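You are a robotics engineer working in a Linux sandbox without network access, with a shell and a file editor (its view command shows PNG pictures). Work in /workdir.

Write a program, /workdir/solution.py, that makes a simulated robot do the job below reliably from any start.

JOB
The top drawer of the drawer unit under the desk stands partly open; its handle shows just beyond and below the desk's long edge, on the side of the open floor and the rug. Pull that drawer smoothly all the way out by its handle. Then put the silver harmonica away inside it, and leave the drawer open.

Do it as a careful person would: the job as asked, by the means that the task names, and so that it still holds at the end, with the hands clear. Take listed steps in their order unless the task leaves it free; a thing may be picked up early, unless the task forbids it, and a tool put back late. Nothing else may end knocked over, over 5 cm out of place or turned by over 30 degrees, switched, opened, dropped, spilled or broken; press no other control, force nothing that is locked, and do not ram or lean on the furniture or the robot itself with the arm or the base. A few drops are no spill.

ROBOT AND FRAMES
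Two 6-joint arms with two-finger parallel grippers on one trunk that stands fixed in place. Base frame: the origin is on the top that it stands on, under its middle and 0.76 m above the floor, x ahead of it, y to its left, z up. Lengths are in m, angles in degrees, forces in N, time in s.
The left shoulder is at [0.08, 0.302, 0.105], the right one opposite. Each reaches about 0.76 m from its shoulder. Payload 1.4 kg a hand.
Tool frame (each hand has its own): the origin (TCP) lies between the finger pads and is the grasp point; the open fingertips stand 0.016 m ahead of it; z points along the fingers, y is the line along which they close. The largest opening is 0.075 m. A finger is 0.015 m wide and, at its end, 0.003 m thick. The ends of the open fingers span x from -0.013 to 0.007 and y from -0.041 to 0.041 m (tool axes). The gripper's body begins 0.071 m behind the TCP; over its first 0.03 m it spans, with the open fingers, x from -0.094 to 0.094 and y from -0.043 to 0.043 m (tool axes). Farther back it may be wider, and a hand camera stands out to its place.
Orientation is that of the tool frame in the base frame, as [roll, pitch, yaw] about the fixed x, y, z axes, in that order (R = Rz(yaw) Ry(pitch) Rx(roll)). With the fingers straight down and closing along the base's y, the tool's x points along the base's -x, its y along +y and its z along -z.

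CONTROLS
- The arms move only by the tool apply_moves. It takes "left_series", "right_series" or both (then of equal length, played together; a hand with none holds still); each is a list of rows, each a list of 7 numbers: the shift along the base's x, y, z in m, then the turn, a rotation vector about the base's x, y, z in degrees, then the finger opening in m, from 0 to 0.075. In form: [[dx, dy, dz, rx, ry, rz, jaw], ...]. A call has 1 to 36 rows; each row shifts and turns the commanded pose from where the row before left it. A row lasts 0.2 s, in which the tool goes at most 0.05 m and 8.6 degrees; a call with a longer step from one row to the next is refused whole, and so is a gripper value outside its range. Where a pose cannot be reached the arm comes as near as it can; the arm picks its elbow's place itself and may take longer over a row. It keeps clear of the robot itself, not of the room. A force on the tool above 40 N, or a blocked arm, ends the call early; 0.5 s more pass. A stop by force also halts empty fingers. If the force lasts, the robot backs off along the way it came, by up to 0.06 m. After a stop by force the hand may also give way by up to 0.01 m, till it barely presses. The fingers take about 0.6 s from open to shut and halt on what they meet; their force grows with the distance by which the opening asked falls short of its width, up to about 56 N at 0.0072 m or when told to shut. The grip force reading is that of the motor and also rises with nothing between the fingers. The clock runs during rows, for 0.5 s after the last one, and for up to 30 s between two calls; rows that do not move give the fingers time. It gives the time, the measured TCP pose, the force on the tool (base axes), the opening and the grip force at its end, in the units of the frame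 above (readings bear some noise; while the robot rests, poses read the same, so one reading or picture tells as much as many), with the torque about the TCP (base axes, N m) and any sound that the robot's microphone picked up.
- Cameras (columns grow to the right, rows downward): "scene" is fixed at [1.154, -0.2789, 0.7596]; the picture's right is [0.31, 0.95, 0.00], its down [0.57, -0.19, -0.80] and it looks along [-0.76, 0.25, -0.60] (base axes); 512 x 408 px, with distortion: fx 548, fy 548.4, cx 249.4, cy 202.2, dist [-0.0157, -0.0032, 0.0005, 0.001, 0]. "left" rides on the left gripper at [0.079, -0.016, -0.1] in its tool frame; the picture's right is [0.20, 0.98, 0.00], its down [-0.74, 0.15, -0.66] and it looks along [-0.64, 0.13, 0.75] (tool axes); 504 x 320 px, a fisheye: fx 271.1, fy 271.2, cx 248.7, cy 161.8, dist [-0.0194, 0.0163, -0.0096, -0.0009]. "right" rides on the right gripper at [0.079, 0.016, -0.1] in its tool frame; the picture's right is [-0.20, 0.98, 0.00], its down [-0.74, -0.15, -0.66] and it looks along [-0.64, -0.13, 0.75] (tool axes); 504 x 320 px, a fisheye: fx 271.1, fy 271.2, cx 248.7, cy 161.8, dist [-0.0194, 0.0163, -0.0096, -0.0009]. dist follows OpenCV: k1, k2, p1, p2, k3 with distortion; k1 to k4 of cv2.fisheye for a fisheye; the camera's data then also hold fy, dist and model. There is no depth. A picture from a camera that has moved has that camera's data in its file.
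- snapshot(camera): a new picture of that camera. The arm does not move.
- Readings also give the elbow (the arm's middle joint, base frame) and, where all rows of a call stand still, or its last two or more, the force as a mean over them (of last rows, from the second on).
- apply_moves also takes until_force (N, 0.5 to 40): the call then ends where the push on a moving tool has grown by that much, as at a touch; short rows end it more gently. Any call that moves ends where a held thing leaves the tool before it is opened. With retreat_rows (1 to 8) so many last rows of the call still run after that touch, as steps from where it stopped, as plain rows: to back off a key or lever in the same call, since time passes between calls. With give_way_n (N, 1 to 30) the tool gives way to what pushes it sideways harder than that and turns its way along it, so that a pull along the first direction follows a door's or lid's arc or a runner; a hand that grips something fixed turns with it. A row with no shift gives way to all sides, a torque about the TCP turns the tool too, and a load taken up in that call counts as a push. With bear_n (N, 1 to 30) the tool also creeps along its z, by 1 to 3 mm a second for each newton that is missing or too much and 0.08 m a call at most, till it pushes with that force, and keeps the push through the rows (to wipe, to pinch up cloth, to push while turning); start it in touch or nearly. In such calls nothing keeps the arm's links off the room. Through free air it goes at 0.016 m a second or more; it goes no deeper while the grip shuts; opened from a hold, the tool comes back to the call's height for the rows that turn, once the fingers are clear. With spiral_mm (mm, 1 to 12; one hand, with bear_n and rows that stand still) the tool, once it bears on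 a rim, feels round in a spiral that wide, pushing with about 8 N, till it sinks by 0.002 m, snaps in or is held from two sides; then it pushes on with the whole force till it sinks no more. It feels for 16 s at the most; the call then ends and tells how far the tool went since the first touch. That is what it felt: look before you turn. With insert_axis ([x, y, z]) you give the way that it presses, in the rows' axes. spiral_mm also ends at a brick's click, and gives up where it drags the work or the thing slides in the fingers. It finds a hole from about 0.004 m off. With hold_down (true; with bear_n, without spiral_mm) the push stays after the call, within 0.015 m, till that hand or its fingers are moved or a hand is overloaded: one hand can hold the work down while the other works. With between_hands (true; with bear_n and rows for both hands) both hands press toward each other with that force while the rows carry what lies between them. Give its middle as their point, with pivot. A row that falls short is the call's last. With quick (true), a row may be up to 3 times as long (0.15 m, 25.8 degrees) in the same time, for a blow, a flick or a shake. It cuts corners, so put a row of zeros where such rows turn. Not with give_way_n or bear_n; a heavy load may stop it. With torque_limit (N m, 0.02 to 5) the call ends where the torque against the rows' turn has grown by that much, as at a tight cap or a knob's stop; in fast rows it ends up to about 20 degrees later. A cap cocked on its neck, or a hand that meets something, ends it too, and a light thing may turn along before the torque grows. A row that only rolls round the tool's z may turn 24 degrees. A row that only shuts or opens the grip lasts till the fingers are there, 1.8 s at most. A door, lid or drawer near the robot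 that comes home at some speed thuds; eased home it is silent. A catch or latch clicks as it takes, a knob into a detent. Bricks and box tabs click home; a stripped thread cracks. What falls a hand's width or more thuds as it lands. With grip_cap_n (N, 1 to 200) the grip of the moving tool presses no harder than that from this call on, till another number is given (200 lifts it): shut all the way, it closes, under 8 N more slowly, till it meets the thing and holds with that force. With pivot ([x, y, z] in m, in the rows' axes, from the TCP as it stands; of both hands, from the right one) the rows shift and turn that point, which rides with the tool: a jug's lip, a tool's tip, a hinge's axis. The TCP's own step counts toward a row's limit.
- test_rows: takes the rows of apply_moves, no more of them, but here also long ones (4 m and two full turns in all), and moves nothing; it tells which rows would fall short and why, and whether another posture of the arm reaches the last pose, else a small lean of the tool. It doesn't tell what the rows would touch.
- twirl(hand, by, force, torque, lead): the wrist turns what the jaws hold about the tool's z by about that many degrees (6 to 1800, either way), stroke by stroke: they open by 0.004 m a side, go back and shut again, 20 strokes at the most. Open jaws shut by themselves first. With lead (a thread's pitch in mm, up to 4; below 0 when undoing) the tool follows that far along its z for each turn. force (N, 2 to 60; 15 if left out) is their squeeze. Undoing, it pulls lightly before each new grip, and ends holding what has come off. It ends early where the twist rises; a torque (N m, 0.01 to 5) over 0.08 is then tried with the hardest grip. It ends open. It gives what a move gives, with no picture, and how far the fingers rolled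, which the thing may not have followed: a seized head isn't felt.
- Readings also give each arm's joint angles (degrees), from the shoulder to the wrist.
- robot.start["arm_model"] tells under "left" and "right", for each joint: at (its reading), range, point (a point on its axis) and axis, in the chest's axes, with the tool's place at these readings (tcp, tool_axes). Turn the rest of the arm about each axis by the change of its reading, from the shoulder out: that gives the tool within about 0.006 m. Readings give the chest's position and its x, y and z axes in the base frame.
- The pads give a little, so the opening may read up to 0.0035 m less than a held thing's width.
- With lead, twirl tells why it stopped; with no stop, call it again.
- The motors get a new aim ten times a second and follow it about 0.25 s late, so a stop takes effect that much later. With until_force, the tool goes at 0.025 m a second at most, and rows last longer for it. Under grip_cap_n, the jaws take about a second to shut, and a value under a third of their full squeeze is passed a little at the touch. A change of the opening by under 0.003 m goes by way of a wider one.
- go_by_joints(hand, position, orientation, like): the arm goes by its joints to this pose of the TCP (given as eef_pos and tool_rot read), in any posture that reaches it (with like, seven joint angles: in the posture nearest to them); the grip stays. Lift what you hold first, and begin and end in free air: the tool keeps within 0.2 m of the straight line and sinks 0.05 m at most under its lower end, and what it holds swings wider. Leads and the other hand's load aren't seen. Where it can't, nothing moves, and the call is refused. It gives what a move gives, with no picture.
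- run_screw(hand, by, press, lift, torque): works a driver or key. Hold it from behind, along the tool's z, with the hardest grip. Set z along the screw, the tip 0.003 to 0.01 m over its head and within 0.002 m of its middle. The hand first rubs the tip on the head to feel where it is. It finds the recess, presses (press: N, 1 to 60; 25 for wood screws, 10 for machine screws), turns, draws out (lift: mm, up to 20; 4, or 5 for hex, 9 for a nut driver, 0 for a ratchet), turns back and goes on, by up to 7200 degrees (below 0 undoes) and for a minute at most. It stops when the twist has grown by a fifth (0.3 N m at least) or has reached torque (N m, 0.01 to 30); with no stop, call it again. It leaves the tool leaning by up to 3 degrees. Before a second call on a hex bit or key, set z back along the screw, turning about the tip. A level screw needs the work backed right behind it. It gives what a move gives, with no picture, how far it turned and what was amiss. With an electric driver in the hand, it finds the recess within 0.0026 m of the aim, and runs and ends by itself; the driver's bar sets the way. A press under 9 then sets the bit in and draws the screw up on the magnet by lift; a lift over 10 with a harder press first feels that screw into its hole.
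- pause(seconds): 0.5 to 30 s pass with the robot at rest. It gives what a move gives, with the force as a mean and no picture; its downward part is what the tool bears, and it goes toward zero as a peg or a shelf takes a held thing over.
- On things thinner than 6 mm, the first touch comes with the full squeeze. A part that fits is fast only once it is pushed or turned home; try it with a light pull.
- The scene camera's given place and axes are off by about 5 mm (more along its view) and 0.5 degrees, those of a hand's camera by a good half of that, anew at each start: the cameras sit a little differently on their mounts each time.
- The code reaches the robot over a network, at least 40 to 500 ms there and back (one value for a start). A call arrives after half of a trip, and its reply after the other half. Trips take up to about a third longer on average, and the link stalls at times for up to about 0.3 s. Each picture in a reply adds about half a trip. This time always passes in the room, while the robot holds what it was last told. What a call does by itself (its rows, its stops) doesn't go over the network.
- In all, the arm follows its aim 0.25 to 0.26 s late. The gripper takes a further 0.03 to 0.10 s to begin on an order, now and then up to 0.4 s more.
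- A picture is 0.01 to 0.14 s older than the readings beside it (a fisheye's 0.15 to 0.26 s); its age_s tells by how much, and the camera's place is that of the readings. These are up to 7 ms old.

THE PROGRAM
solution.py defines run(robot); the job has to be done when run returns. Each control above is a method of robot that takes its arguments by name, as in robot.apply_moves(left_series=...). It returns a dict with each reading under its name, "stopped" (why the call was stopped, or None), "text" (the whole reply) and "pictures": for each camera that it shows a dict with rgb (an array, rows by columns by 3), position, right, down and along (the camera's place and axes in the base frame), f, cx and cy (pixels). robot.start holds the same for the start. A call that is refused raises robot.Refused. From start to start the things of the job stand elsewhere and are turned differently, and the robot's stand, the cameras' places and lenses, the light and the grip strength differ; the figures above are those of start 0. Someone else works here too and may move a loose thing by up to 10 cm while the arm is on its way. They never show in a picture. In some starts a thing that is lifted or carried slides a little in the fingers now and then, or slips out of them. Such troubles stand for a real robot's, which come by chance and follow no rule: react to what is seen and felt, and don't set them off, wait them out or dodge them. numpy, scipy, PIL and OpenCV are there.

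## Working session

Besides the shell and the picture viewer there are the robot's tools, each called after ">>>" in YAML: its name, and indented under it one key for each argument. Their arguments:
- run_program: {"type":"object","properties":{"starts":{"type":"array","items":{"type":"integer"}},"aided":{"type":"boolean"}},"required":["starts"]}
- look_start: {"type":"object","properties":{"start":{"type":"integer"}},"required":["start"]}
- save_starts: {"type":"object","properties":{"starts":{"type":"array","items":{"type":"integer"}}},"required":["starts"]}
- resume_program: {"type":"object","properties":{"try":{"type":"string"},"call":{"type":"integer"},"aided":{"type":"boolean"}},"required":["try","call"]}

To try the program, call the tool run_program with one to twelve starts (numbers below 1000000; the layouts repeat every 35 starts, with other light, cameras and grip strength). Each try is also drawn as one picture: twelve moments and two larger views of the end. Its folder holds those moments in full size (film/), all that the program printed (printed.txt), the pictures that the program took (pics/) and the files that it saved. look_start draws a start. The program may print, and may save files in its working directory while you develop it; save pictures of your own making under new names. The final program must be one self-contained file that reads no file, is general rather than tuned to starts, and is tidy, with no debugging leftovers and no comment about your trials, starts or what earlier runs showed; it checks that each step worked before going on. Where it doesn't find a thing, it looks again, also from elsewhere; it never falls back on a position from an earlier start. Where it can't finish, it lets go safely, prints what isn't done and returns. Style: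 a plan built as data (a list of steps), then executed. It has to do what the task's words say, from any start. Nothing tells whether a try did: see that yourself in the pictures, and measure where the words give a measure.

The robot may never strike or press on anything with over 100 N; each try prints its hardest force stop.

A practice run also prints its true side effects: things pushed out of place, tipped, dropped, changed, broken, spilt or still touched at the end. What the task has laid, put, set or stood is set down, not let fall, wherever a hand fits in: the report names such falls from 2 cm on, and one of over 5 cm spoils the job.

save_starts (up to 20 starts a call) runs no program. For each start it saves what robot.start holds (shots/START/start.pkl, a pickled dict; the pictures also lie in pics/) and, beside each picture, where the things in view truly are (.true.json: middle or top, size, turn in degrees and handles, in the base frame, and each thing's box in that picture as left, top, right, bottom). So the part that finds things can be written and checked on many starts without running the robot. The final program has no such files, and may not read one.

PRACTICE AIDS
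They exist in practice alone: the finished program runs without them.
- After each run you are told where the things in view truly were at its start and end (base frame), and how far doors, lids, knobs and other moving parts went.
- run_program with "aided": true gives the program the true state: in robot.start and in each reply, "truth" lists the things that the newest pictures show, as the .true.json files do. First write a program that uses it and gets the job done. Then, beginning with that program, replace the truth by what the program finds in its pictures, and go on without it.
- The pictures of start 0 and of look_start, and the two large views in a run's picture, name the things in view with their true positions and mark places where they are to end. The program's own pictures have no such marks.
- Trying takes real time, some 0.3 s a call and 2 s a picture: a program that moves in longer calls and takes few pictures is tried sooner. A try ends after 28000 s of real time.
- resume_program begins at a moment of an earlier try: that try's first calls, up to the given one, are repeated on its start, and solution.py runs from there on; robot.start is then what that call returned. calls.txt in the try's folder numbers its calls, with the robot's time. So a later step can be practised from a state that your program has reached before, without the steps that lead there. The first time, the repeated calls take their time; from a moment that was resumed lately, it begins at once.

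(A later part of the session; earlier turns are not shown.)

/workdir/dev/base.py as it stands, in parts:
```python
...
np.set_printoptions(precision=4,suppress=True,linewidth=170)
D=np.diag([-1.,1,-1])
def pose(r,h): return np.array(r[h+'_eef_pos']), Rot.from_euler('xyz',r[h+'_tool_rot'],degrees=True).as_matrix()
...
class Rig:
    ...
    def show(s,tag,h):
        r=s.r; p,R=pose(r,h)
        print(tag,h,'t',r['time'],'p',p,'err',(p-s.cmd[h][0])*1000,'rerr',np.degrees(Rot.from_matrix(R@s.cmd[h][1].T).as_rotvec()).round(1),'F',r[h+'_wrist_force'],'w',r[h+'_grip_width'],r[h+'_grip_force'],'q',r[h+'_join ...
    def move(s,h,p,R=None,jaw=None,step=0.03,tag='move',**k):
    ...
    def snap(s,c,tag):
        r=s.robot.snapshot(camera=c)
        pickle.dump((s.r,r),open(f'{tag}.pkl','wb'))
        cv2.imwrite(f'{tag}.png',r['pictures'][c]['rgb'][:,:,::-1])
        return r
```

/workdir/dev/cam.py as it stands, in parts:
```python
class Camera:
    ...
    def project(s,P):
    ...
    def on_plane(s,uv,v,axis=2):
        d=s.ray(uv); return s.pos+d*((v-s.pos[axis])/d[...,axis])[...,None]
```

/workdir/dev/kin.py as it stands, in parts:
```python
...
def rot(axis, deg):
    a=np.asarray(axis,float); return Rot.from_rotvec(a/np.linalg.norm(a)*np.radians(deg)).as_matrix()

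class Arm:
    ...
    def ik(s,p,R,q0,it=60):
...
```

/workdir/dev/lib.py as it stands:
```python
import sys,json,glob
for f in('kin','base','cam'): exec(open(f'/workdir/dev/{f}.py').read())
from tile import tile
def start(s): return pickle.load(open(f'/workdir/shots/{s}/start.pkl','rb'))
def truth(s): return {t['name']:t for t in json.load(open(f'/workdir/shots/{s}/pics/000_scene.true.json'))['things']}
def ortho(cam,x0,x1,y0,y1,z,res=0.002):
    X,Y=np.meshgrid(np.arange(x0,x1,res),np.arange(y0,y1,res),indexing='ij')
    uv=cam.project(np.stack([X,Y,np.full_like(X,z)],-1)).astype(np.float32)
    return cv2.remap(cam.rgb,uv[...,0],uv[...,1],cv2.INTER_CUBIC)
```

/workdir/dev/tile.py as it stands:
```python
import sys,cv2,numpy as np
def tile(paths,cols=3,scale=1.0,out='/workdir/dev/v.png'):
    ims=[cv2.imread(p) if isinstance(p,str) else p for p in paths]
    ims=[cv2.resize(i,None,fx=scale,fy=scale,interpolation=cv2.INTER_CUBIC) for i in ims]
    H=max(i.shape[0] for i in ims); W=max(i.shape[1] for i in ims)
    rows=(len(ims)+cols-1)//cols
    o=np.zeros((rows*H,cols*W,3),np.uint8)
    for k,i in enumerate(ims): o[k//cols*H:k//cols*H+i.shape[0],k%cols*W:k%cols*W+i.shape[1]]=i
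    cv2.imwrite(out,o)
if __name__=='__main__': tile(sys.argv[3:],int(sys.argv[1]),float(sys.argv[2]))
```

View /workdir/dev/v.png

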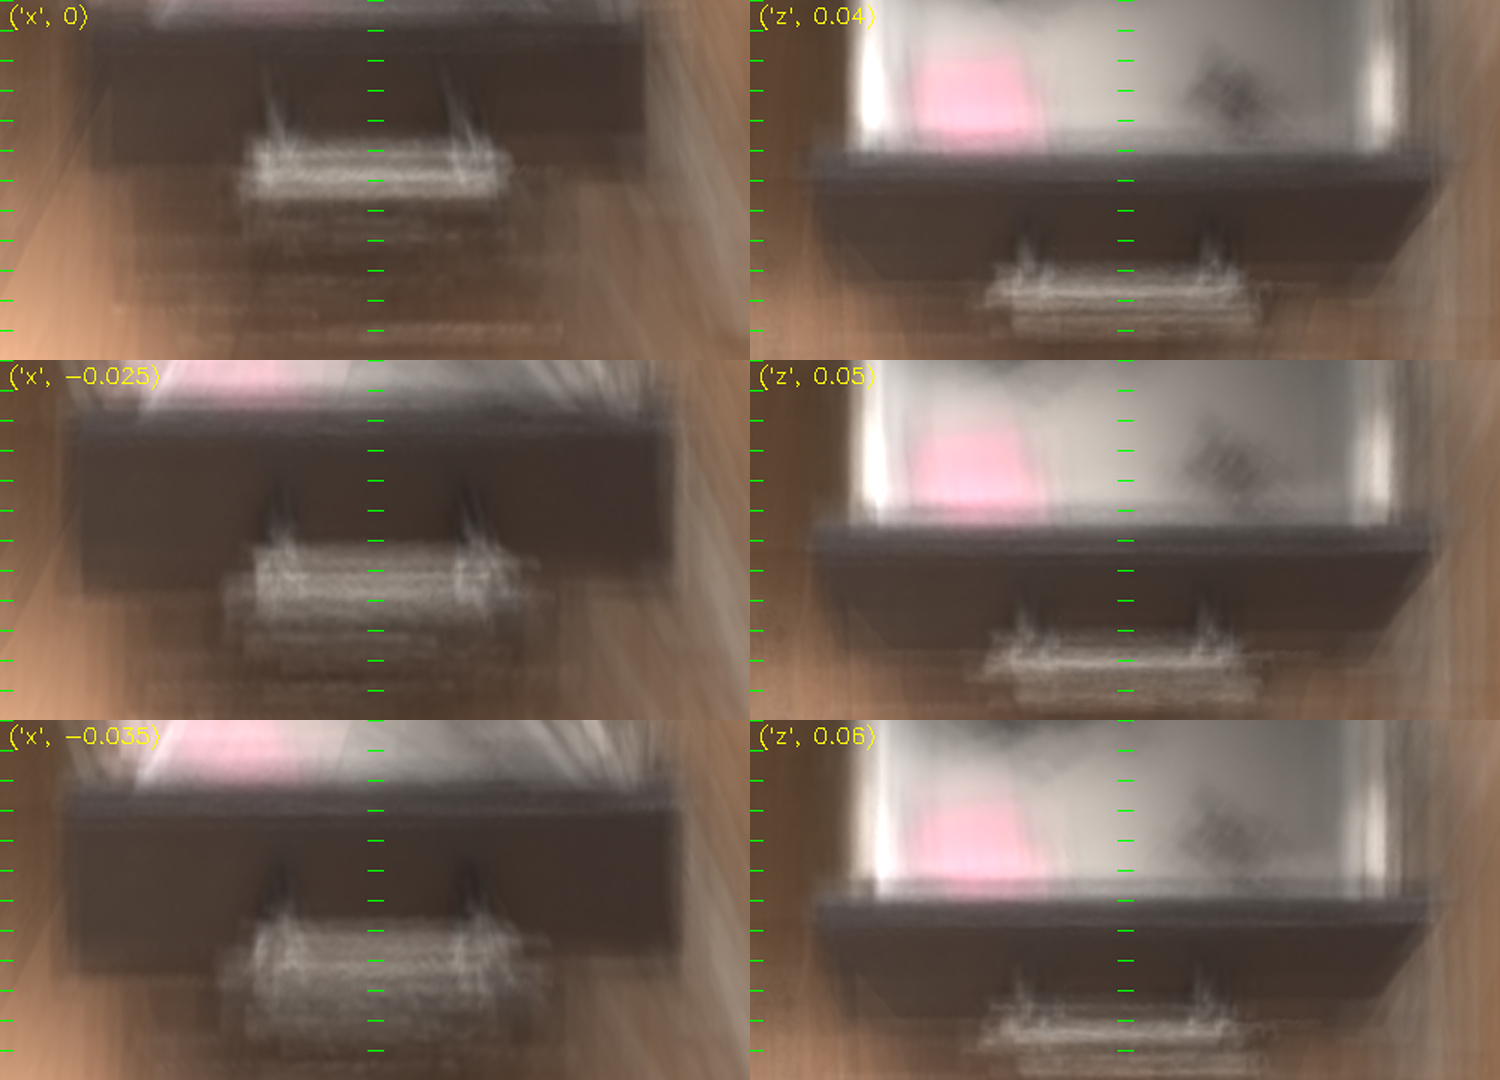

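```bash
cd /workdir/dev && cat > t3.py <<'E'
from lib import *
from scipy.optimize import least_squares
def cam(n):
    a,r=pickle.load(open(f'../runs/003_start0/{n}.pkl','rb')); return Camera(list(r['pictures'].values())[0])
# params: d (face behind bar), ht, hb, t, W, L, P
def pt(n,m):
    d,ht,hb,t,W,L,P=m
    s=1 if n[-1]=='+' else -1
    return {'end':[0,s*L,0],'pf':[-d,s*P,0],'pb':[-0.006,s*P,0],'to':[-d,s*W,ht],'ti':[-d-t,s*W,ht],'bo':[-d,s*W,-hb],'bi':[-d-t,s*W,-hb]}[n[:-1]]
obs={'a0':((0,0),{'end+':(359,188),'pf+':(413,172),'pb+':(368,170),'to+':(379,357),'ti+':(398,357),'bo+':(379,283)}),
'a1':((756,0),{'end+':(1108,252),'pb+':(1118,231),'pf-':(1243,5),'to+':(1146,405)}),
'a4':((0,960),{'end+':(349,1265),'pb+':(361,1243),'pb-':(423,966),'pf-':(516,982),'bo+':(378,1322)}),
'a2':((0,480),{'end-':(428,794),'end+':(438,889),'pf-':(476,804),'pf+':(475,878),'bo-':(461,605),'bi-':(484,604),'to-':(496,712)}),
'a3':((756,480),{'end-':(1179,755),'end+':(1190,827),'pf-':(1230,761),'pf+':(1227,817),'bo-':(1216,545),'bi-':(1247,543),'to+':(1228,889),'ti+':(1241,888)})}
C={n:cam(n) for n in obs}; H=np.array([0.328,0.22,-0.244])
def res(x):
    m=x[:7]; out=[]
    for i,(n,(o,ps)) in enumerate(obs.items()):
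        e=x[7+6*i:13+6*i]; c=C[n]; p0,R0=c.pos,c.R
        c.pos=p0+e[:3]; c.R=Rot.from_rotvec(e[3:]).as_matrix()@R0
        for k,uv in ps.items(): out+=list(c.project(H+pt(k,m))-((np.array(uv)-o+0.5)/1.5-0.5))
        c.pos,c.R=p0,R0
        out+=list(e[:3]/0.008)+list(e[3:]/0.05)
    out.append((m[6]-0.064)/0.003)
    return np.array(out)
r=least_squares(res,np.r_[0.04,0.04,0.05,0.018,0.205,0.085,0.064,np.zeros(30)],loss='soft_l1')
print(r.x[:7]); e=r.x[7:].reshape(-1,6); print(e[:,:3]*1000,np.degrees(e[:,3:])); print(res(r.x).round(1))
# finger outline in the tool frame (x=0 plane is not the near face; give rays)
a,rr=pickle.load(open('../runs/003_start0/a0.pkl','rb')); p,R=pose(a,'left'); c=C['a0']
print('cam in tool',R.T@(c.pos-p)); 
for y in(-0.0375,0.0375): print(c.project(p+R@[0,y,0.016])*1.5,c.project(p+R@[0.007,y,0.016])*1.5,c.project(p+R@[0,y,0])*1.5)
E
python3 t3.py
```

```text
[0.0387 0.0566 0.0425 0.0153 0.2153 0.0872 0.068 ]
[[ -1.3918   8.077    9.0887]
 [  6.0903 -24.2735 -22.8687]
 [ -0.5333  -6.1717  -2.1953]
 [  5.1621  -2.9273  -9.1262]
 [  4.9925   2.9472   0.7556]] [[-1.8571 -0.2158 -2.2932]
 [ 8.0562  4.5233 -4.5009]
 [ 1.5367  0.4139 -2.5079]
 [ 1.101  -1.6434  0.8157]
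 [-0.5964 -2.2797  0.156 ]]
[-1.3  0.6  0.1  1.5  0.6 -1.5  0.8 -0.2 -0.4  0.8 -0.1 -3.6 -0.2  1.   1.1 -0.6 -0.1 -0.8 -0.1 -0.3  2.1 -0.1 -0.4 -0.1 -0.7  0.5  0.8 -3.  -2.9  2.8  1.6 -1.6 -0.8
  0.1  1.7  0.   0.2 -2.6 -0.6  1.6  0.   0.  -0.1 -0.8 -0.3  0.5  0.1 -0.9 -1.5  1.2  0.7 -0.3  0.5  0.2 -0.4 -0.4 -0.1  0.8  0.5 -0.3 -0.1 -0.7  0.6 -0.4 -1.1  0.4
 -0.6  0.3 -2.8  0.3  0.2 -0.   1.  -0.7  0.1 -0.   0.1  0.6 -0.1 -0.3  0.4  0.2 -0.6 -0.1  0.6  0.4  0.1 -0.2 -0.8  0.1  1.3]
cam in tool [ 0.0793 -0.0156 -0.0985]
[263.4207 184.6779] [264.4063 167.3591] [252.6134 212.7094]
[472.1428 219.5134] [478.8069 204.2506] [480.8774 248.9484]
```

```bash
cd /workdir/dev && sed -i "s/,'pf-':(1243,5),'to+':(1146,405)//" t3.py && python3 t3.py | head -7 && cat > t4.py <<'E'
from lib import *
# finger profile from a0 (open) : near face corners
a,rr=pickle.load(open('../runs/003_start0/a0.pkl','rb')); p,R=pose(a,'left'); c=Camera(rr['pictures']['left'])
c.pos=R.T@(c.pos-p); c.R=R.T@c.R
f=lambda u,v:(np.array([u,v])+0.5)/1.5-0.5
print('inner edges on y=-+0.0375')
for uv in[(270,160),(255,195),(188,330)]: print(c.on_plane(f(*uv),-0.0375,1))
for uv in[(268,190),(250,300),(228,428)]: print(c.on_plane(f(*uv),-0.0375,1))
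for uv in[(492,199),(495,230),(530,295),(580,408),(480,225),(463,405)]: print(c.on_plane(f(*uv),0.0375,1))
im=cv2.imread('../runs/003_start0/a0.png')[90:]; im=(255*(im/255)**0.5).astype(np.uint8)
im2=cv2.imread('../runs/003_start0/a5.png')[200:,230:400]; im2=cv2.resize((255*(im2/255)**0.5).astype(np.uint8),None,fx=1.9,fy=1.9,interpolation=cv2.INTER_CUBIC)
im3=cv2.imread('../runs/003_start0/a6.png')[100:330,200:380];im3=(255*(im3/255)**0.5).astype(np.uint8)
tile([im,np.hstack([cv2.copyMakeBorder(im2,0,2,0,0,0),im3])],1,2.5)
E
python3 t4.py
```

```text
[0.0379 0.0576 0.0414 0.0152 0.2155 0.0863 0.0676]
[[-0.8654  4.7935  7.8728]
 [-0.4648 -2.641   2.3288]
 [-1.4598 -7.0271 -5.2789]
 [ 5.8432 -2.0142 -8.653 ]
 [ 6.7138  3.5643  0.0177]] [[-1.3045 -0.0748 -2.5086]
 [ 0.4892  0.047  -2.0941]
inner edges on y=-+0.0375
[ 0.0046 -0.0375  0.0253]
[ 0.0052 -0.0375  0.0024]
[ 0.0169 -0.0375 -0.0576]
[-0.0084 -0.0375  0.0252]
[-0.0362 -0.0375 -0.005 ]
[-0.0507 -0.0375 -0.0496]
[0.0149 0.0375 0.0083]
[ 0.0107  0.0375 -0.0027]
[ 0.016   0.0375 -0.0347]
[ 0.0207  0.0375 -0.069 ]
[0.0036 0.0375 0.0085]
[-0.033   0.0375 -0.0403]
```

View /workdir/dev/v.png

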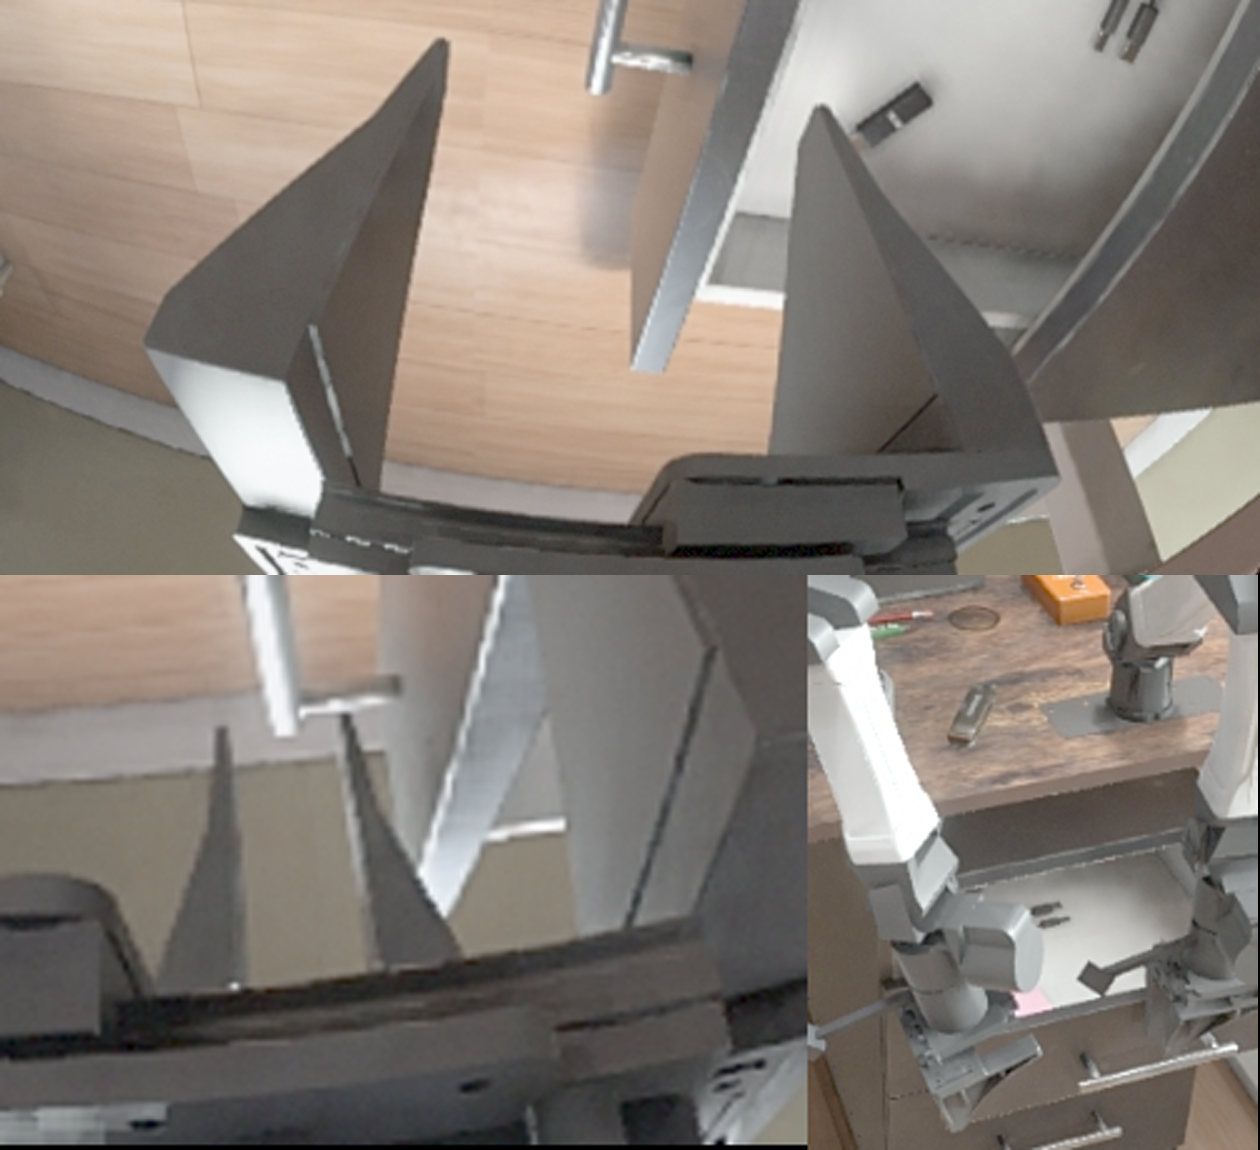

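```bash
cd /workdir && cat > dev/e2.py <<'E'
def run(robot):
    g=Rig(robot); arm=Arm(robot.start,'left')
    T={t['name']:t for t in robot.start['truth']}
    h=np.array(T['top pedestal drawer']['handles'][0])+[0,0.03,0]
    Y=rot([0,0,1],90)@D
    Rt=lambda t: rot([0,1,0],-t)@Y
    if g.cmd['right'][0][1]>-0.2: g.move('right',[0.35,-0.28,0.15])
    g.move('left',[h[0]+0.03,h[1],0.1],Rt(0))
    R=Rt(-10)
    g.move('left',h-0.1*R[:,2],R,jaw=0.03); g.snap('left','b0')
    g.move('left',h-0.04*R[:,2],R,jaw=0.03); g.snap('left','b1')
    g.move('left',h-0.004*R[:,2],R,step=0.005,until_force=12); g.snap('left','b2')
    g.move('left',h-0.004*R[:,2],R,jaw=0.0,grip_cap_n=20); g.snap('left','b3')
    q=[0,70,60,50,90,90]; t=-10
    for i in range(1,15):
        p=h+[0.02*i,0,0]
        t=max(t,min(0,-10+2*i))
        while 1:
            R=Rt(t); q1,e=arm.ik(p-0.004*R[:,2],R,[10,80,50,50,90,95],100)
            if e<1e-3 and q1[2]>24: break
            t+=1
        r=g.move('left',p-0.004*R[:,2],R,step=0.005,tag=f'pull{i} t={t}')
        s=g.snap('left',f'c{i}')
        print('   drawer',[x['now'] for x in s['truth'] if x['name']=='top pedestal drawer'],r['left_wrist_torque'],[k for k in r if 'sound' in k])
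        if g.cmd['left'][0][0]-r['left_eef_pos'][0]>0.015: break
    g.snap('scene','d')
E
cat dev/kin.py dev/base.py dev/e2.py > solution.py
```

```text
(no output)
```

>>> run_program:
  starts: [0,19]
  aided: true

```text
start 0: the program ran to its end; ended at 15 s after 14 calls; force stops 0; side effects: pedestal drawer3 is still touched; pedestal drawer3 was not taken as far as it goes; picture: runs/004_start0/film.png
truly, at the start (base frame, m): top pedestal drawer middle [0.087, 0.22, -0.257], slid to 0.21 (shut 0.0, open 0.455); harmonica middle [0.036, 0.125, 0.011], turned -35.0 degrees; top pedestal drawer inside top [0.027, 0.22, -0.27], turned 90.0 degrees; forward arrow key middle [0.435, -0.614, 0.009], slid to -0.0 (shut 0.0, open 0.002); down arrow key middle [0.453, -0.613, 0.009], slid to -0.0 (shut 0.0, open 0.002); back arrow key middle [0.471, -0.611, 0.009], slid to -0.0 (shut 0.0, open 0.002); menu key middle [0.49, -0.61, 0.009], slid to -0.0 (shut 0.0, open 0.002); second alt key middle [0.51, -0.608, 0.009], slid to -0.0 (shut 0.0, open 0.002); second shift key middle [0.443, -0.632, 0.01], slid to -0.0 (shut 0.0, open 0.002); up arrow key middle [0.468, -0.63, 0.01], slid to -0.0 (shut 0.0, open 0.002); slash key middle [0.487, -0.628, 0.01], slid to -0.0 (shut 0.0, open 0.002); full stop key middle [0.505, -0.627, 0.01], slid to -0.0 (shut 0.0, open 0.002); comma key middle [0.523, -0.626, 0.01], slid to -0.0 (shut 0.0, open 0.002); space key middle [0.57, -0.604, 0.009], slid to -0.0 (shut 0.0, open 0.002); computer mouse middle [0.303, -0.643, 0.023], turned -172.0 degrees; enter key middle [0.449, -0.65, 0.012], slid to -0.0 (shut 0.0, open 0.002)
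truly, at the end (base frame, m): top pedestal drawer middle [0.109, 0.22, -0.257], slid to 0.2317 (shut 0.0, open 0.455); harmonica middle [0.036, 0.125, 0.011], turned -35.0 degrees; top pedestal drawer inside top [0.049, 0.22, -0.27], turned 90.0 degrees; memory stick middle [0.2, 0.307, -0.266], turned 145.0 degrees; sticky notes middle [0.214, 0.12, -0.265], turned 96.0 degrees; coiled cable middle [0.081, 0.167, -0.263], turned 92.0 degrees; forward arrow key middle [0.435, -0.614, 0.009], slid to -0.0 (shut 0.0, open 0.002); down arrow key middle [0.453, -0.613, 0.009], slid to -0.0 (shut 0.0, open 0.002); back arrow key middle [0.471, -0.611, 0.009], slid to -0.0 (shut 0.0, open 0.002); menu key middle [0.49, -0.61, 0.009], slid to -0.0 (shut 0.0, open 0.002); second alt key middle [0.51, -0.608, 0.009], slid to -0.0 (shut 0.0, open 0.002); second shift key middle [0.443, -0.632, 0.01], slid to -0.0 (shut 0.0, open 0.002); up arrow key middle [0.468, -0.63, 0.01], slid to -0.0 (shut 0.0, open 0.002); slash key middle [0.487, -0.628, 0.01], slid to -0.0 (shut 0.0, open 0.002); full stop key middle [0.505, -0.627, 0.01], slid to -0.0 (shut 0.0, open 0.002); comma key middle [0.523, -0.626, 0.01], slid to -0.0 (shut 0.0, open 0.002)
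truly, parts that move: top pedestal drawer slides from 0 (shut) to 455 (open) mm: 210 at the start, 210 to 231.7 on the way, 231.7 at the end; forward arrow key slides from 0 (shut) to 2 (open) mm: -0 at the start, -0 to -0 on the way, -0 at the end; down arrow key slides from 0 (shut) to 2 (open) mm: -0 at the start, -0 to -0 on the way, -0 at the end; back arrow key slides from 0 (shut) to 2 (open) mm: -0 at the start, -0 to -0 on the way, -0 at the end; menu key slides from 0 (shut) to 2 (open) mm: -0 at the start, -0 to -0 on the way, -0 at the end; second alt key slides from 0 (shut) to 2 (open) mm: -0 at the start, -0 to -0 on the way, -0 at the end; second shift key slides from 0 (shut) to 2 (open) mm: -0 at the start, -0 to -0 on the way, -0 at the end; up arrow key slides from 0 (shut) to 2 (open) mm: -0 at the start, -0 to -0 on the way, -0 at the end
move left t 3.0 p [0.3577 0.2495 0.1007] err [-0.3 -0.5  0.7] rerr [-0.1  0.1 -0.4] F [3.0, -0.1, 0.6] w 0.0751 0.0 q [1.2, 6.0, 0.0, 103.8, 70.3, 89.9, 90.7] None
move left t 5.4 p [ 0.3447  0.2493 -0.1448] err [-0.6648 -0.7     0.7192] rerr [ 0.1 -0.3 -0.3] F [-0.2, 0.2, 0.7] w 0.0296 0.0 q [1.3, 40.5, 0.0, 121.1, 28.1, 89.9, 91.0] None
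move left t 6.6 p [ 0.3342  0.2493 -0.2039] err [-0.7459 -0.7     0.7077] rerr [-0.  -0.3 -0.3] F [-0.7, 0.9, 2.3] w 0.0296 0.1 q [1.3, 51.6, 0.0, 121.8, 16.4, 89.9, 91.0] None
move left t 9.1 p [ 0.3283  0.25   -0.2389] err [-0.3946  0.      1.1608] rerr [ 0.1 -0.2 -0.2] F [-1.3, -0.3, 3.2] w 0.0296 0.1 q [1.2, 58.8, 0.0, 120.3, 10.7, 89.9, 91.0] None
move left t 11.3 p [ 0.3273  0.2499 -0.2393] err [-1.3946 -0.1     0.7608] rerr [0.2 0.5 0.6] F [0.1, -0.3, 3.7] w 0.0119 21.3 q [1.3, 59.0, 0.0, 120.0, 11.5, 89.8, 91.8] None
pull1 t=-8 left t 13.1 p [ 0.3351  0.2492 -0.239 ] err [-13.4567  -0.8      1.0389] rerr [0.3 3.3 0.6] F [-5.3, -0.2, 0.2] w 0.0119 20.9 q [1.4, 59.7, 0.0, 117.1, 14.4, 89.9, 92.0] None
   drawer [0.216] [-0.16, -0.01, 0.34] []
pull2 t=-6 left t 14.7 p [ 0.3505  0.2504 -0.239 ] err [-17.9181   0.4      1.0219] rerr [0.3 4.2 1. ] F [-5.3, -1.3, 1.4] w 0.0119 21.0 q [1.0, 60.3, 0.0, 114.2, 15.7, 89.9, 92.0] None
   drawer [0.2314] [0.07, 0.08, 0.29] []

start 19: the program ran to its end; ended at 17 s after 15 calls; force stops 0; side effects: pedestal drawer3 is still touched; pedestal drawer3 was not taken as far as it goes; picture: runs/004_start19/film.png
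truly, at the start (base frame, m): top pedestal drawer middle [0.137, 0.12, -0.257], slid to 0.21 (shut 0.0, open 0.455); harmonica middle [-0.034, 0.137, 0.011], turned 16.0 degrees; top pedestal drawer inside top [0.077, 0.12, -0.27], turned 90.0 degrees; sticky notes middle [0.242, 0.02, -0.265], turned 96.0 degrees; pen middle [-0.11, -0.05, 0.005], turned -84.0 degrees; coiled cable middle [0.109, 0.067, -0.263], turned 92.0 degrees; pencil middle [-0.15, -0.03, 0.004], turned -96.0 degrees; sponge middle [-0.14, -0.19, 0.016]; memory stick middle [0.228, 0.207, -0.266], turned 145.0 degrees
truly, at the end (base frame, m): top pedestal drawer middle [0.158, 0.12, -0.257], slid to 0.2306 (shut 0.0, open 0.455); top pedestal drawer inside top [0.098, 0.12, -0.27], turned 90.0 degrees; memory stick middle [0.249, 0.207, -0.266], turned 145.0 degrees; sticky notes middle [0.263, 0.02, -0.265], turned 96.0 degrees; coiled cable middle [0.13, 0.067, -0.263], turned 92.0 degrees; block battery middle [-0.03, 0.163, -0.245], turned 85.0 degrees
truly, parts that move: top pedestal drawer slides from 0 (shut) to 455 (open) mm: 210 at the start, 210 to 230.6 on the way, 230.6 at the end
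move right t 2.4 p [ 0.3502 -0.2804  0.1523] err [ 0.2 -0.4  2.3] rerr [-0.3 -0.1 -0.2] F [-4.5, 0.7, -1.1] w 0.0751 0.1 q [3.3, 14.1, 0.0, 82.4, 83.4, 89.9, 3.1] None
move left t 5.4 p [0.4077 0.1481 0.1001] err [-0.3 -1.9  0.1] rerr [-0.1  0.1 -0.3] F [0.3, 0.0, -0.4] w 0.0751 0.0 q [17.2, 20.6, 0.0, 85.9, 73.6, 89.9, 106.9] None
move left t 7.8 p [ 0.3952  0.151  -0.146 ] err [-0.1648  1.     -0.4808] rerr [ 0.4 -0.3  0.3] F [-3.0, 0.5, 1.4] w 0.0299 0.1 q [16.3, 49.3, 0.0, 102.0, 38.1, 87.6, 106.4] None
move left t 9.1 p [ 0.3862  0.152  -0.2051] err [ 1.2541  2.     -0.4923] rerr [ 0.4 -0.3  0.1] F [-2.0, 1.5, 2.5] w 0.0299 0.1 q [16.6, 58.3, 0.0, 102.6, 28.6, 87.6, 106.5] None
move left t 11.4 p [ 0.3789  0.1517 -0.2396] err [0.2054 1.7    0.4608] rerr [ 0.4 -0.3 -0.2] F [-0.9, 0.6, 2.7] w 0.0299 0.1 q [16.9, 64.0, 0.0, 102.0, 23.5, 87.6, 106.6] None
move left t 13.8 p [ 0.3792  0.1515 -0.2403] err [ 0.5054  1.5    -0.2392] rerr [0.4 0.  1.1] F [-3.6, -0.1, 1.3] w 0.0132 15.3 q [16.8, 64.2, 0.0, 101.8, 23.6, 87.3, 107.7] None
pull1 t=-8 left t 15.3 p [ 0.3862  0.152  -0.24  ] err [-12.3567   2.       0.0389] rerr [0.8 2.9 1.5] F [-6.0, -1.4, -0.2] w 0.0131 19.2 q [16.5, 65.3, 0.0, 98.7, 26.6, 87.4, 107.8] None
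   drawer [0.2142] [0.12, 0.06, 0.34] []
pull2 t=-6 left t 16.9 p [ 0.4025  0.1522 -0.24  ] err [-15.9181   2.2      0.0219] rerr [0.6 3.9 1.8] F [-1.5, -1.7, -0.8] w 0.0126 18.6 q [15.8, 66.4, 0.0, 95.0, 28.1, 87.7, 107.5] None
   drawer [0.2305] [0.27, 0.09, 0.35] []
```

```bash
cd /workdir && python3 - <<'E'
s=open('dev/base.py').read()
s=s.replace("D=np.diag","def print(*a):\n    open('log.txt','a').write(' '.join(map(str,a))+'\\n')\nD=np.diag",1) if 'log.txt' not in s else s
s=s.replace("'p',p,'err',(p-s.cmd[h][0])*1000","'p',p,'err',((p-s.cmd[h][0])*1000).round(0)")
open('dev/base.py','w').write(s)
s=open('dev/lib.py').read()
s=s.replace("from tile","del print\nfrom tile"); open('dev/lib.py','w').write(s)
s=open('dev/e2.py').read()
s=s.replace('>0.015','>0.05').replace('range(1,15)','range(1,17)').replace("while 1:","while t<20:").replace("t=max(t,min(0,-10+2*i))","t=max(t,min(4,-10+2*i))")
open('dev/e2.py','w').write(s)
E
cat dev/kin.py dev/base.py dev/e2.py > solution.py
```

```text
(no output)
```

>>> run_program:
  starts: [3,19]
  aided: true

```text
start 3: the program ran to its end; ended at 47 s after 43 calls; force stops 0; side effects: pedestal drawer3 is still touched; picture: runs/005_start3/film.png
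truly, at the start (base frame, m): top pedestal drawer middle [0.087, 0.22, -0.257], slid to 0.21 (shut 0.0, open 0.455); harmonica middle [-0.011, 0.113, 0.011], turned 129.0 degrees; top pedestal drawer inside top [0.027, 0.22, -0.27], turned 90.0 degrees; memory stick middle [0.178, 0.307, -0.266], turned 145.0 degrees; sticky notes middle [0.192, 0.12, -0.265], turned 96.0 degrees
truly, at the end (base frame, m): top pedestal drawer middle [0.332, 0.22, -0.257], slid to 0.455 (shut 0.0, open 0.455); harmonica middle [-0.011, 0.113, 0.011], turned 129.0 degrees; top pedestal drawer inside top [0.272, 0.22, -0.27], turned 90.0 degrees; memory stick middle [0.423, 0.307, -0.266], turned 145.0 degrees; sticky notes middle [0.437, 0.12, -0.265], turned 96.0 degrees; coiled cable middle [0.305, 0.167, -0.263], turned 92.0 degrees; forward arrow key middle [0.435, -0.614, 0.009], slid to -0.0 (shut 0.0, open 0.002); down arrow key middle [0.453, -0.613, 0.009], slid to -0.0 (shut 0.0, open 0.002); back arrow key middle [0.471, -0.612, 0.009], slid to -0.0 (shut 0.0, open 0.002); menu key middle [0.489, -0.61, 0.009], slid to -0.0 (shut 0.0, open 0.002); computer mouse middle [0.303, -0.643, 0.023], turned -172.0 degrees; second shift key middle [0.443, -0.632, 0.01], slid to -0.0 (shut 0.0, open 0.002); second alt key middle [0.51, -0.609, 0.009], slid to -0.0 (shut 0.0, open 0.002); up arrow key middle [0.468, -0.63, 0.01], slid to -0.0 (shut 0.0, open 0.002); slash key middle [0.486, -0.629, 0.01], slid to -0.0 (shut 0.0, open 0.002); full stop key middle [0.505, -0.627, 0.01], slid to -0.0 (shut 0.0, open 0.002)
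truly, parts that move: top pedestal drawer slides from 0 (shut) to 455 (open) mm: 210 at the start, 209.9 to 455 on the way, 455 at the end; forward arrow key slides from 0 (shut) to 2 (open) mm: -0 at the start, -0 to -0 on the way, -0 at the end; down arrow key slides from 0 (shut) to 2 (open) mm: -0 at the start, -0 to -0 on the way, -0 at the end; back arrow key slides from 0 (shut) to 2 (open) mm: -0 at the start, -0 to -0 on the way, -0 at the end; menu key slides from 0 (shut) to 2 (open) mm: -0 at the start, -0 to -0 on the way, -0 at the end; second shift key slides from 0 (shut) to 2 (open) mm: -0 at the start, -0 to -0 on the way, -0 at the end; second alt key slides from 0 (shut) to 2 (open) mm: -0 at the start, -0 to -0 on the way, -0 at the end; up arrow key slides from 0 (shut) to 2 (open) mm: -0 at the start, -0 to -0 on the way, -0 at the end

start 19: the program ran to its end; ended at 37 s after 39 calls; force stops 0; side effects: pedestal drawer3 is still touched; picture: runs/005_start19/film.png
truly, at the start (base frame, m): top pedestal drawer middle [0.137, 0.12, -0.257], slid to 0.21 (shut 0.0, open 0.455); harmonica middle [-0.034, 0.137, 0.011], turned 16.0 degrees; top pedestal drawer inside top [0.077, 0.12, -0.27], turned 90.0 degrees; sticky notes middle [0.242, 0.02, -0.265], turned 96.0 degrees; pen middle [-0.11, -0.05, 0.005], turned -84.0 degrees; coiled cable middle [0.109, 0.067, -0.263], turned 92.0 degrees; pencil middle [-0.15, -0.03, 0.004], turned -96.0 degrees; sponge middle [-0.14, -0.19, 0.016]; memory stick middle [0.228, 0.207, -0.266], turned 145.0 degrees
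truly, at the end (base frame, m): top pedestal drawer middle [0.361, 0.12, -0.257], slid to 0.434 (shut 0.0, open 0.455); harmonica middle [-0.034, 0.137, 0.011], turned 16.0 degrees; top pedestal drawer inside top [0.301, 0.12, -0.27], turned 90.0 degrees; memory stick middle [0.452, 0.207, -0.266], turned 145.0 degrees; sticky notes middle [0.466, 0.02, -0.265], turned 96.0 degrees; coiled cable middle [0.333, 0.067, -0.263], turned 92.0 degrees; block battery middle [0.173, 0.163, -0.245], turned 85.0 degrees
truly, parts that move: top pedestal drawer slides from 0 (shut) to 455 (open) mm: 210 at the start, 210 to 434 on the way, 434 at the end
```

```bash
cd /workdir && for s in 3 19; do tail -n 16 runs/005_start$s/log.txt | paste - - | cut -c1-230; done; python3 dev/tile.py 3 1 runs/005_start19/{b1,b3,c8,c11,c14,d}.png runs/005_start3/{b1,b3,c16}.png
```

```text
pull9 t=4 left t 32.5 p [ 0.4942  0.251  -0.2401] err [-14.   1.  -0.] rerr [0.1 3.5 1.3] F [-6.2, -0.6, 5.7] w 0.0128 17.0 q [0.7, 70.5, 0.0, 83.2, 25.9, 90.1, 92.0] None	   drawer [0.3723] [0.19, 0.03, 0.37] []
pull10 t=4 left t 34.5 p [ 0.5146  0.2518 -0.2396] err [-13.   2.   0.] rerr [-0.   3.6  1.4] F [-7.6, 0.0, 5.1] w 0.0128 17.0 q [0.5, 73.8, 0.0, 75.0, 30.8, 90.0, 92.0] None	   drawer [0.3928] [0.11, 0.03, 0.38] []
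pull11 t=4 left t 36.6 p [ 0.5338  0.2505 -0.2397] err [-14.   1.   0.] rerr [-0.   3.5  1.3] F [-9.5, 2.0, 6.7] w 0.0128 17.1 q [0.7, 77.4, 0.0, 66.4, 35.7, 90.0, 92.0] None	   drawer [0.4123] [-0.02, 0.01, 0.33] []
pull12 t=4 left t 38.6 p [ 0.5548  0.2514 -0.2394] err [-13.   1.   1.] rerr [-0.   3.5  1.4] F [-9.0, -0.3, 5.0] w 0.0128 17.3 q [0.5, 82.2, 0.0, 55.2, 42.1, 90.0, 91.9] None	   drawer [0.4325] [0.07, 0.01, 0.38] []
pull13 t=4 left t 40.7 p [ 0.5751  0.2512 -0.2395] err [-13.   1.   1.] rerr [-0.1  3.5  1.4] F [-11.5, -0.5, 7.5] w 0.0128 17.1 q [0.5, 89.2, 0.0, 39.9, 50.4, 89.9, 91.9] None	   drawer [0.4527] [0.17, 0.04, 0.4] []
pull14 t=6 left t 42.6 p [ 0.5679  0.251  -0.2468] err [-40.   1.  -7.] rerr [-0.2  9.5  1.1] F [1.9, -1.0, -0.6] w 0.0129 17.4 q [0.5, 97.2, 0.0, 24.7, 61.5, 89.8, 91.6] None	   drawer [0.455] [0.24, 0.23, 0.43] []
pull15 t=11 left t 44.6 p [ 0.5809  0.2503 -0.2409] err [-46.   0.  -1.] rerr [-0.4 11.5  0.7] F [-13.5, 2.1, 14.5] w 0.0134 18.6 q [0.5, 96.2, 0.0, 25.3, 58.9, 89.7, 91.2] None	   drawer [0.455] [0.09, -0.08, 0.53] []
pull16 t=16 left t 46.5 p [ 0.5815  0.25   -0.2418] err [-65.   0.  -2.] rerr [-1.  16.3 -0.3] F [-7.0, 3.7, 21.8] w 0.0134 20.9 q [0.3, 97.1, 0.0, 23.8, 59.4, 89.0, 90.1] None	   drawer [0.455] [0.32, 0.19, 0.56] []
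pull7 t=4 left t 24.6 p [ 0.5014  0.1524 -0.2392] err [-16.   2.   1.] rerr [0.3 4.4 1.8] F [-7.6, 0.9, 8.3] w 0.0128 19.4 q [13.3, 74.0, 0.0, 74.1, 32.3, 90.3, 105.1] None	   drawer [0.3306] [0.24, 0.17, 0.43] []
pull8 t=4 left t 26.4 p [ 0.5246  0.1517 -0.2391] err [-13.   2.   1.] rerr [0.3 3.8 1.7] F [-7.1, 2.0, 6.8] w 0.0128 19.8 q [12.9, 78.0, 0.0, 64.7, 37.2, 90.4, 104.6] None	   drawer [0.354] [0.07, 0.06, 0.4] []
pull9 t=4 left t 28.1 p [ 0.545   0.1516 -0.2388] err [-13.   2.   1.] rerr [0.3 3.6 1.8] F [-8.2, 0.6, 6.6] w 0.0128 19.3 q [12.3, 82.6, 0.0, 54.1, 43.1, 90.4, 104.1] None	   drawer [0.3742] [0.09, 0.09, 0.43] []
pull10 t=4 left t 29.8 p [ 0.5655  0.1517 -0.2386] err [-12.   2.   1.] rerr [0.3 3.6 1.8] F [-9.6, 2.2, 8.0] w 0.0128 19.8 q [11.9, 89.6, 0.0, 38.7, 51.3, 90.5, 103.6] None	   drawer [0.3949] [0.1, 0.07, 0.39] []
pull11 t=7 left t 31.4 p [ 0.5853  0.1519 -0.2385] err [-12.   2.   2.] rerr [0.6 3.6 1.9] F [-10.3, 1.4, 6.4] w 0.0128 18.9 q [11.7, 93.9, 0.0, 29.5, 53.4, 91.4, 103.5] None	   drawer [0.4148] [0.16, 0.09, 0.41] []
pull12 t=11 left t 33.0 p [ 0.6001  0.1512 -0.2387] err [-17.   1.   1.] rerr [0.2 4.8 2. ] F [2.5, -1.7, 7.8] w 0.0127 18.0 q [11.5, 97.3, 0.0, 22.8, 54.0, 91.8, 103.4] None	   drawer [0.4294] [0.46, 0.73, 0.54] []
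pull13 t=16 left t 35.2 p [ 0.6036  0.1521 -0.2397] err [-33.   2.   0.] rerr [-0.8  9.2  3.5] F [1.6, -1.5, 15.1] w 0.012 19.6 q [11.2, 96.8, 0.0, 24.2, 52.3, 91.2, 104.7] None	   drawer [0.4327] [0.72, 2.15, 0.93] []
pull14 t=20 left t 36.6 p [ 0.6062  0.1527 -0.2398] err [-50.   3.   0.] rerr [-1.  12.2  3.5] F [0.0, -1.6, 15.3] w 0.012 19.6 q [11.2, 101.1, 0.0, 15.4, 56.7, 91.2, 104.8] None	   drawer [0.434] [0.76, 2.56, 0.93] []
```

View /workdir/dev/v.png

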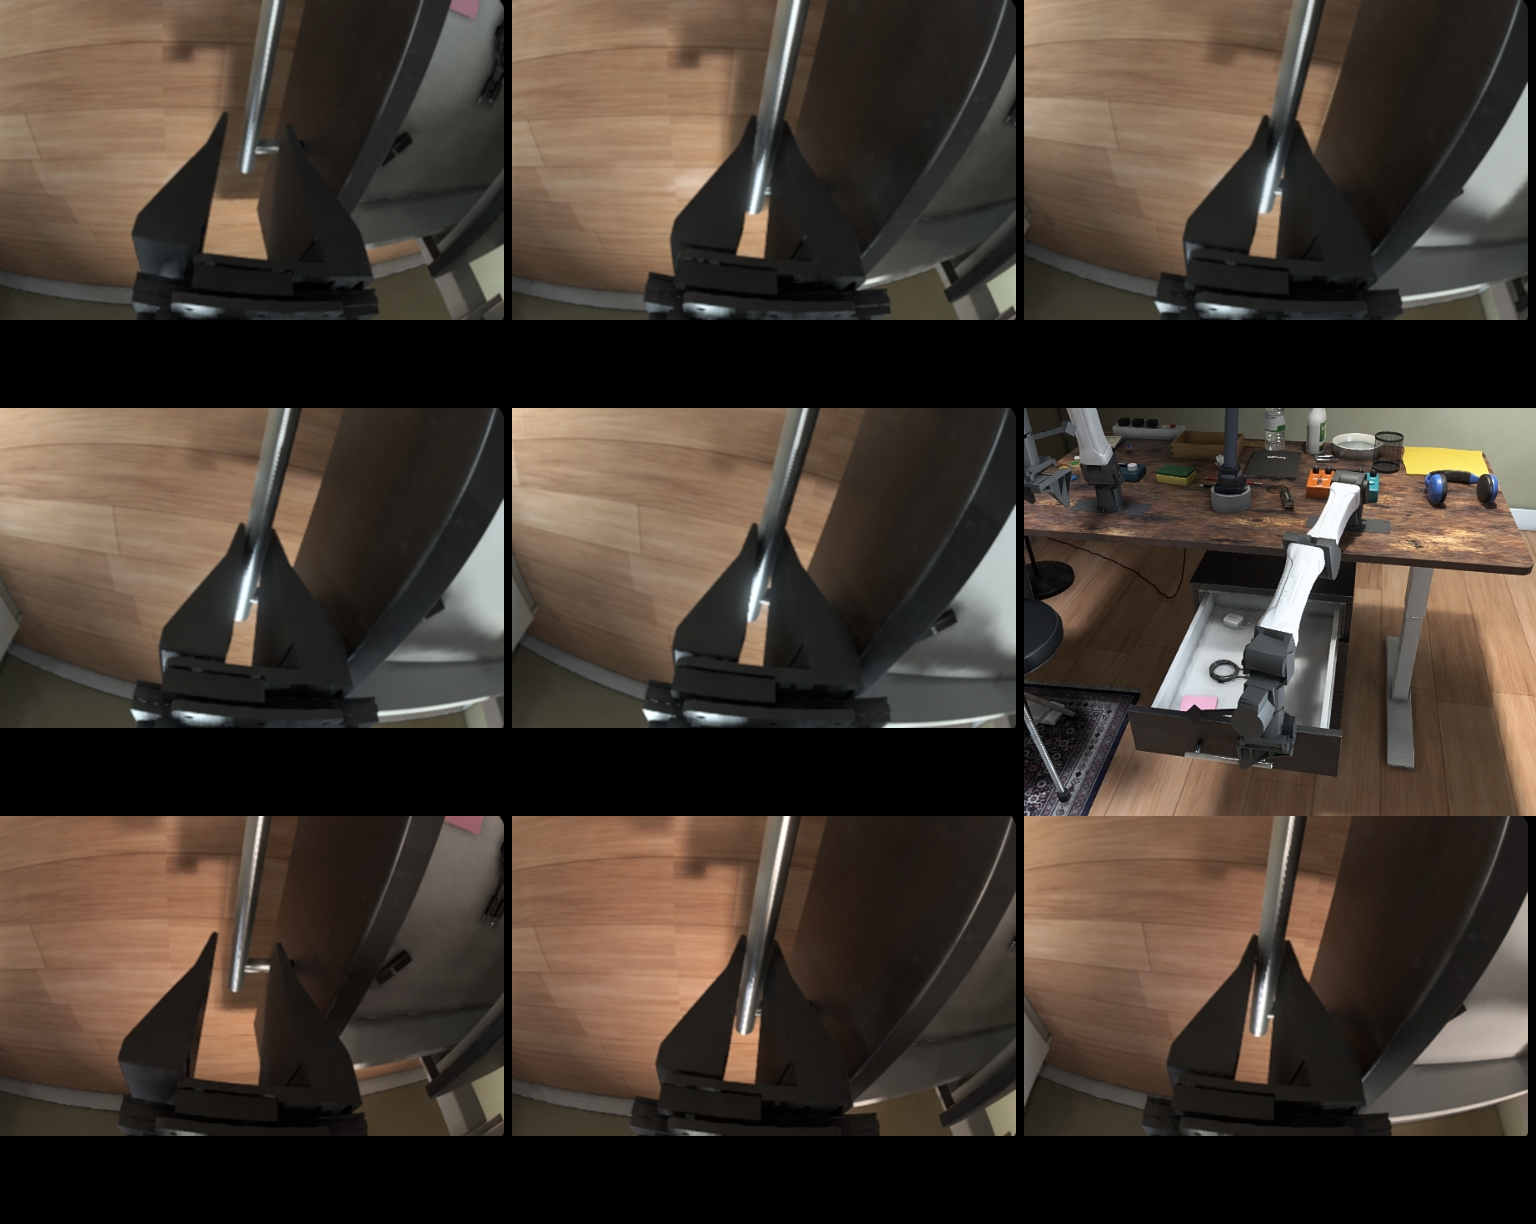

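```bash
cd /workdir/dev
cat > t5.py <<'E'
from lib import *
ims=[]
for s in range(25):
    c=Camera(start(s)['pictures']['scene']); t=truth(s)['harmonica']
    im=ortho(c,-0.25,0.25,-0.1,0.4,0.01,0.0017)[:,:,::-1]; im=(255*(im/255)**0.7).astype(np.uint8).copy()
    p=t['centre']; cv2.drawMarker(im,(int((p[1]+0.1)/0.0017),int((p[0]+0.25)/0.0017)),(0,255,0),cv2.MARKER_CROSS,4)
    cv2.putText(im,str(s),(3,15),0,0.5,(0,255,255),1); ims.append(im)
tile(ims,5,1)
E
python3 t5.py
```

```text
(no output)
```

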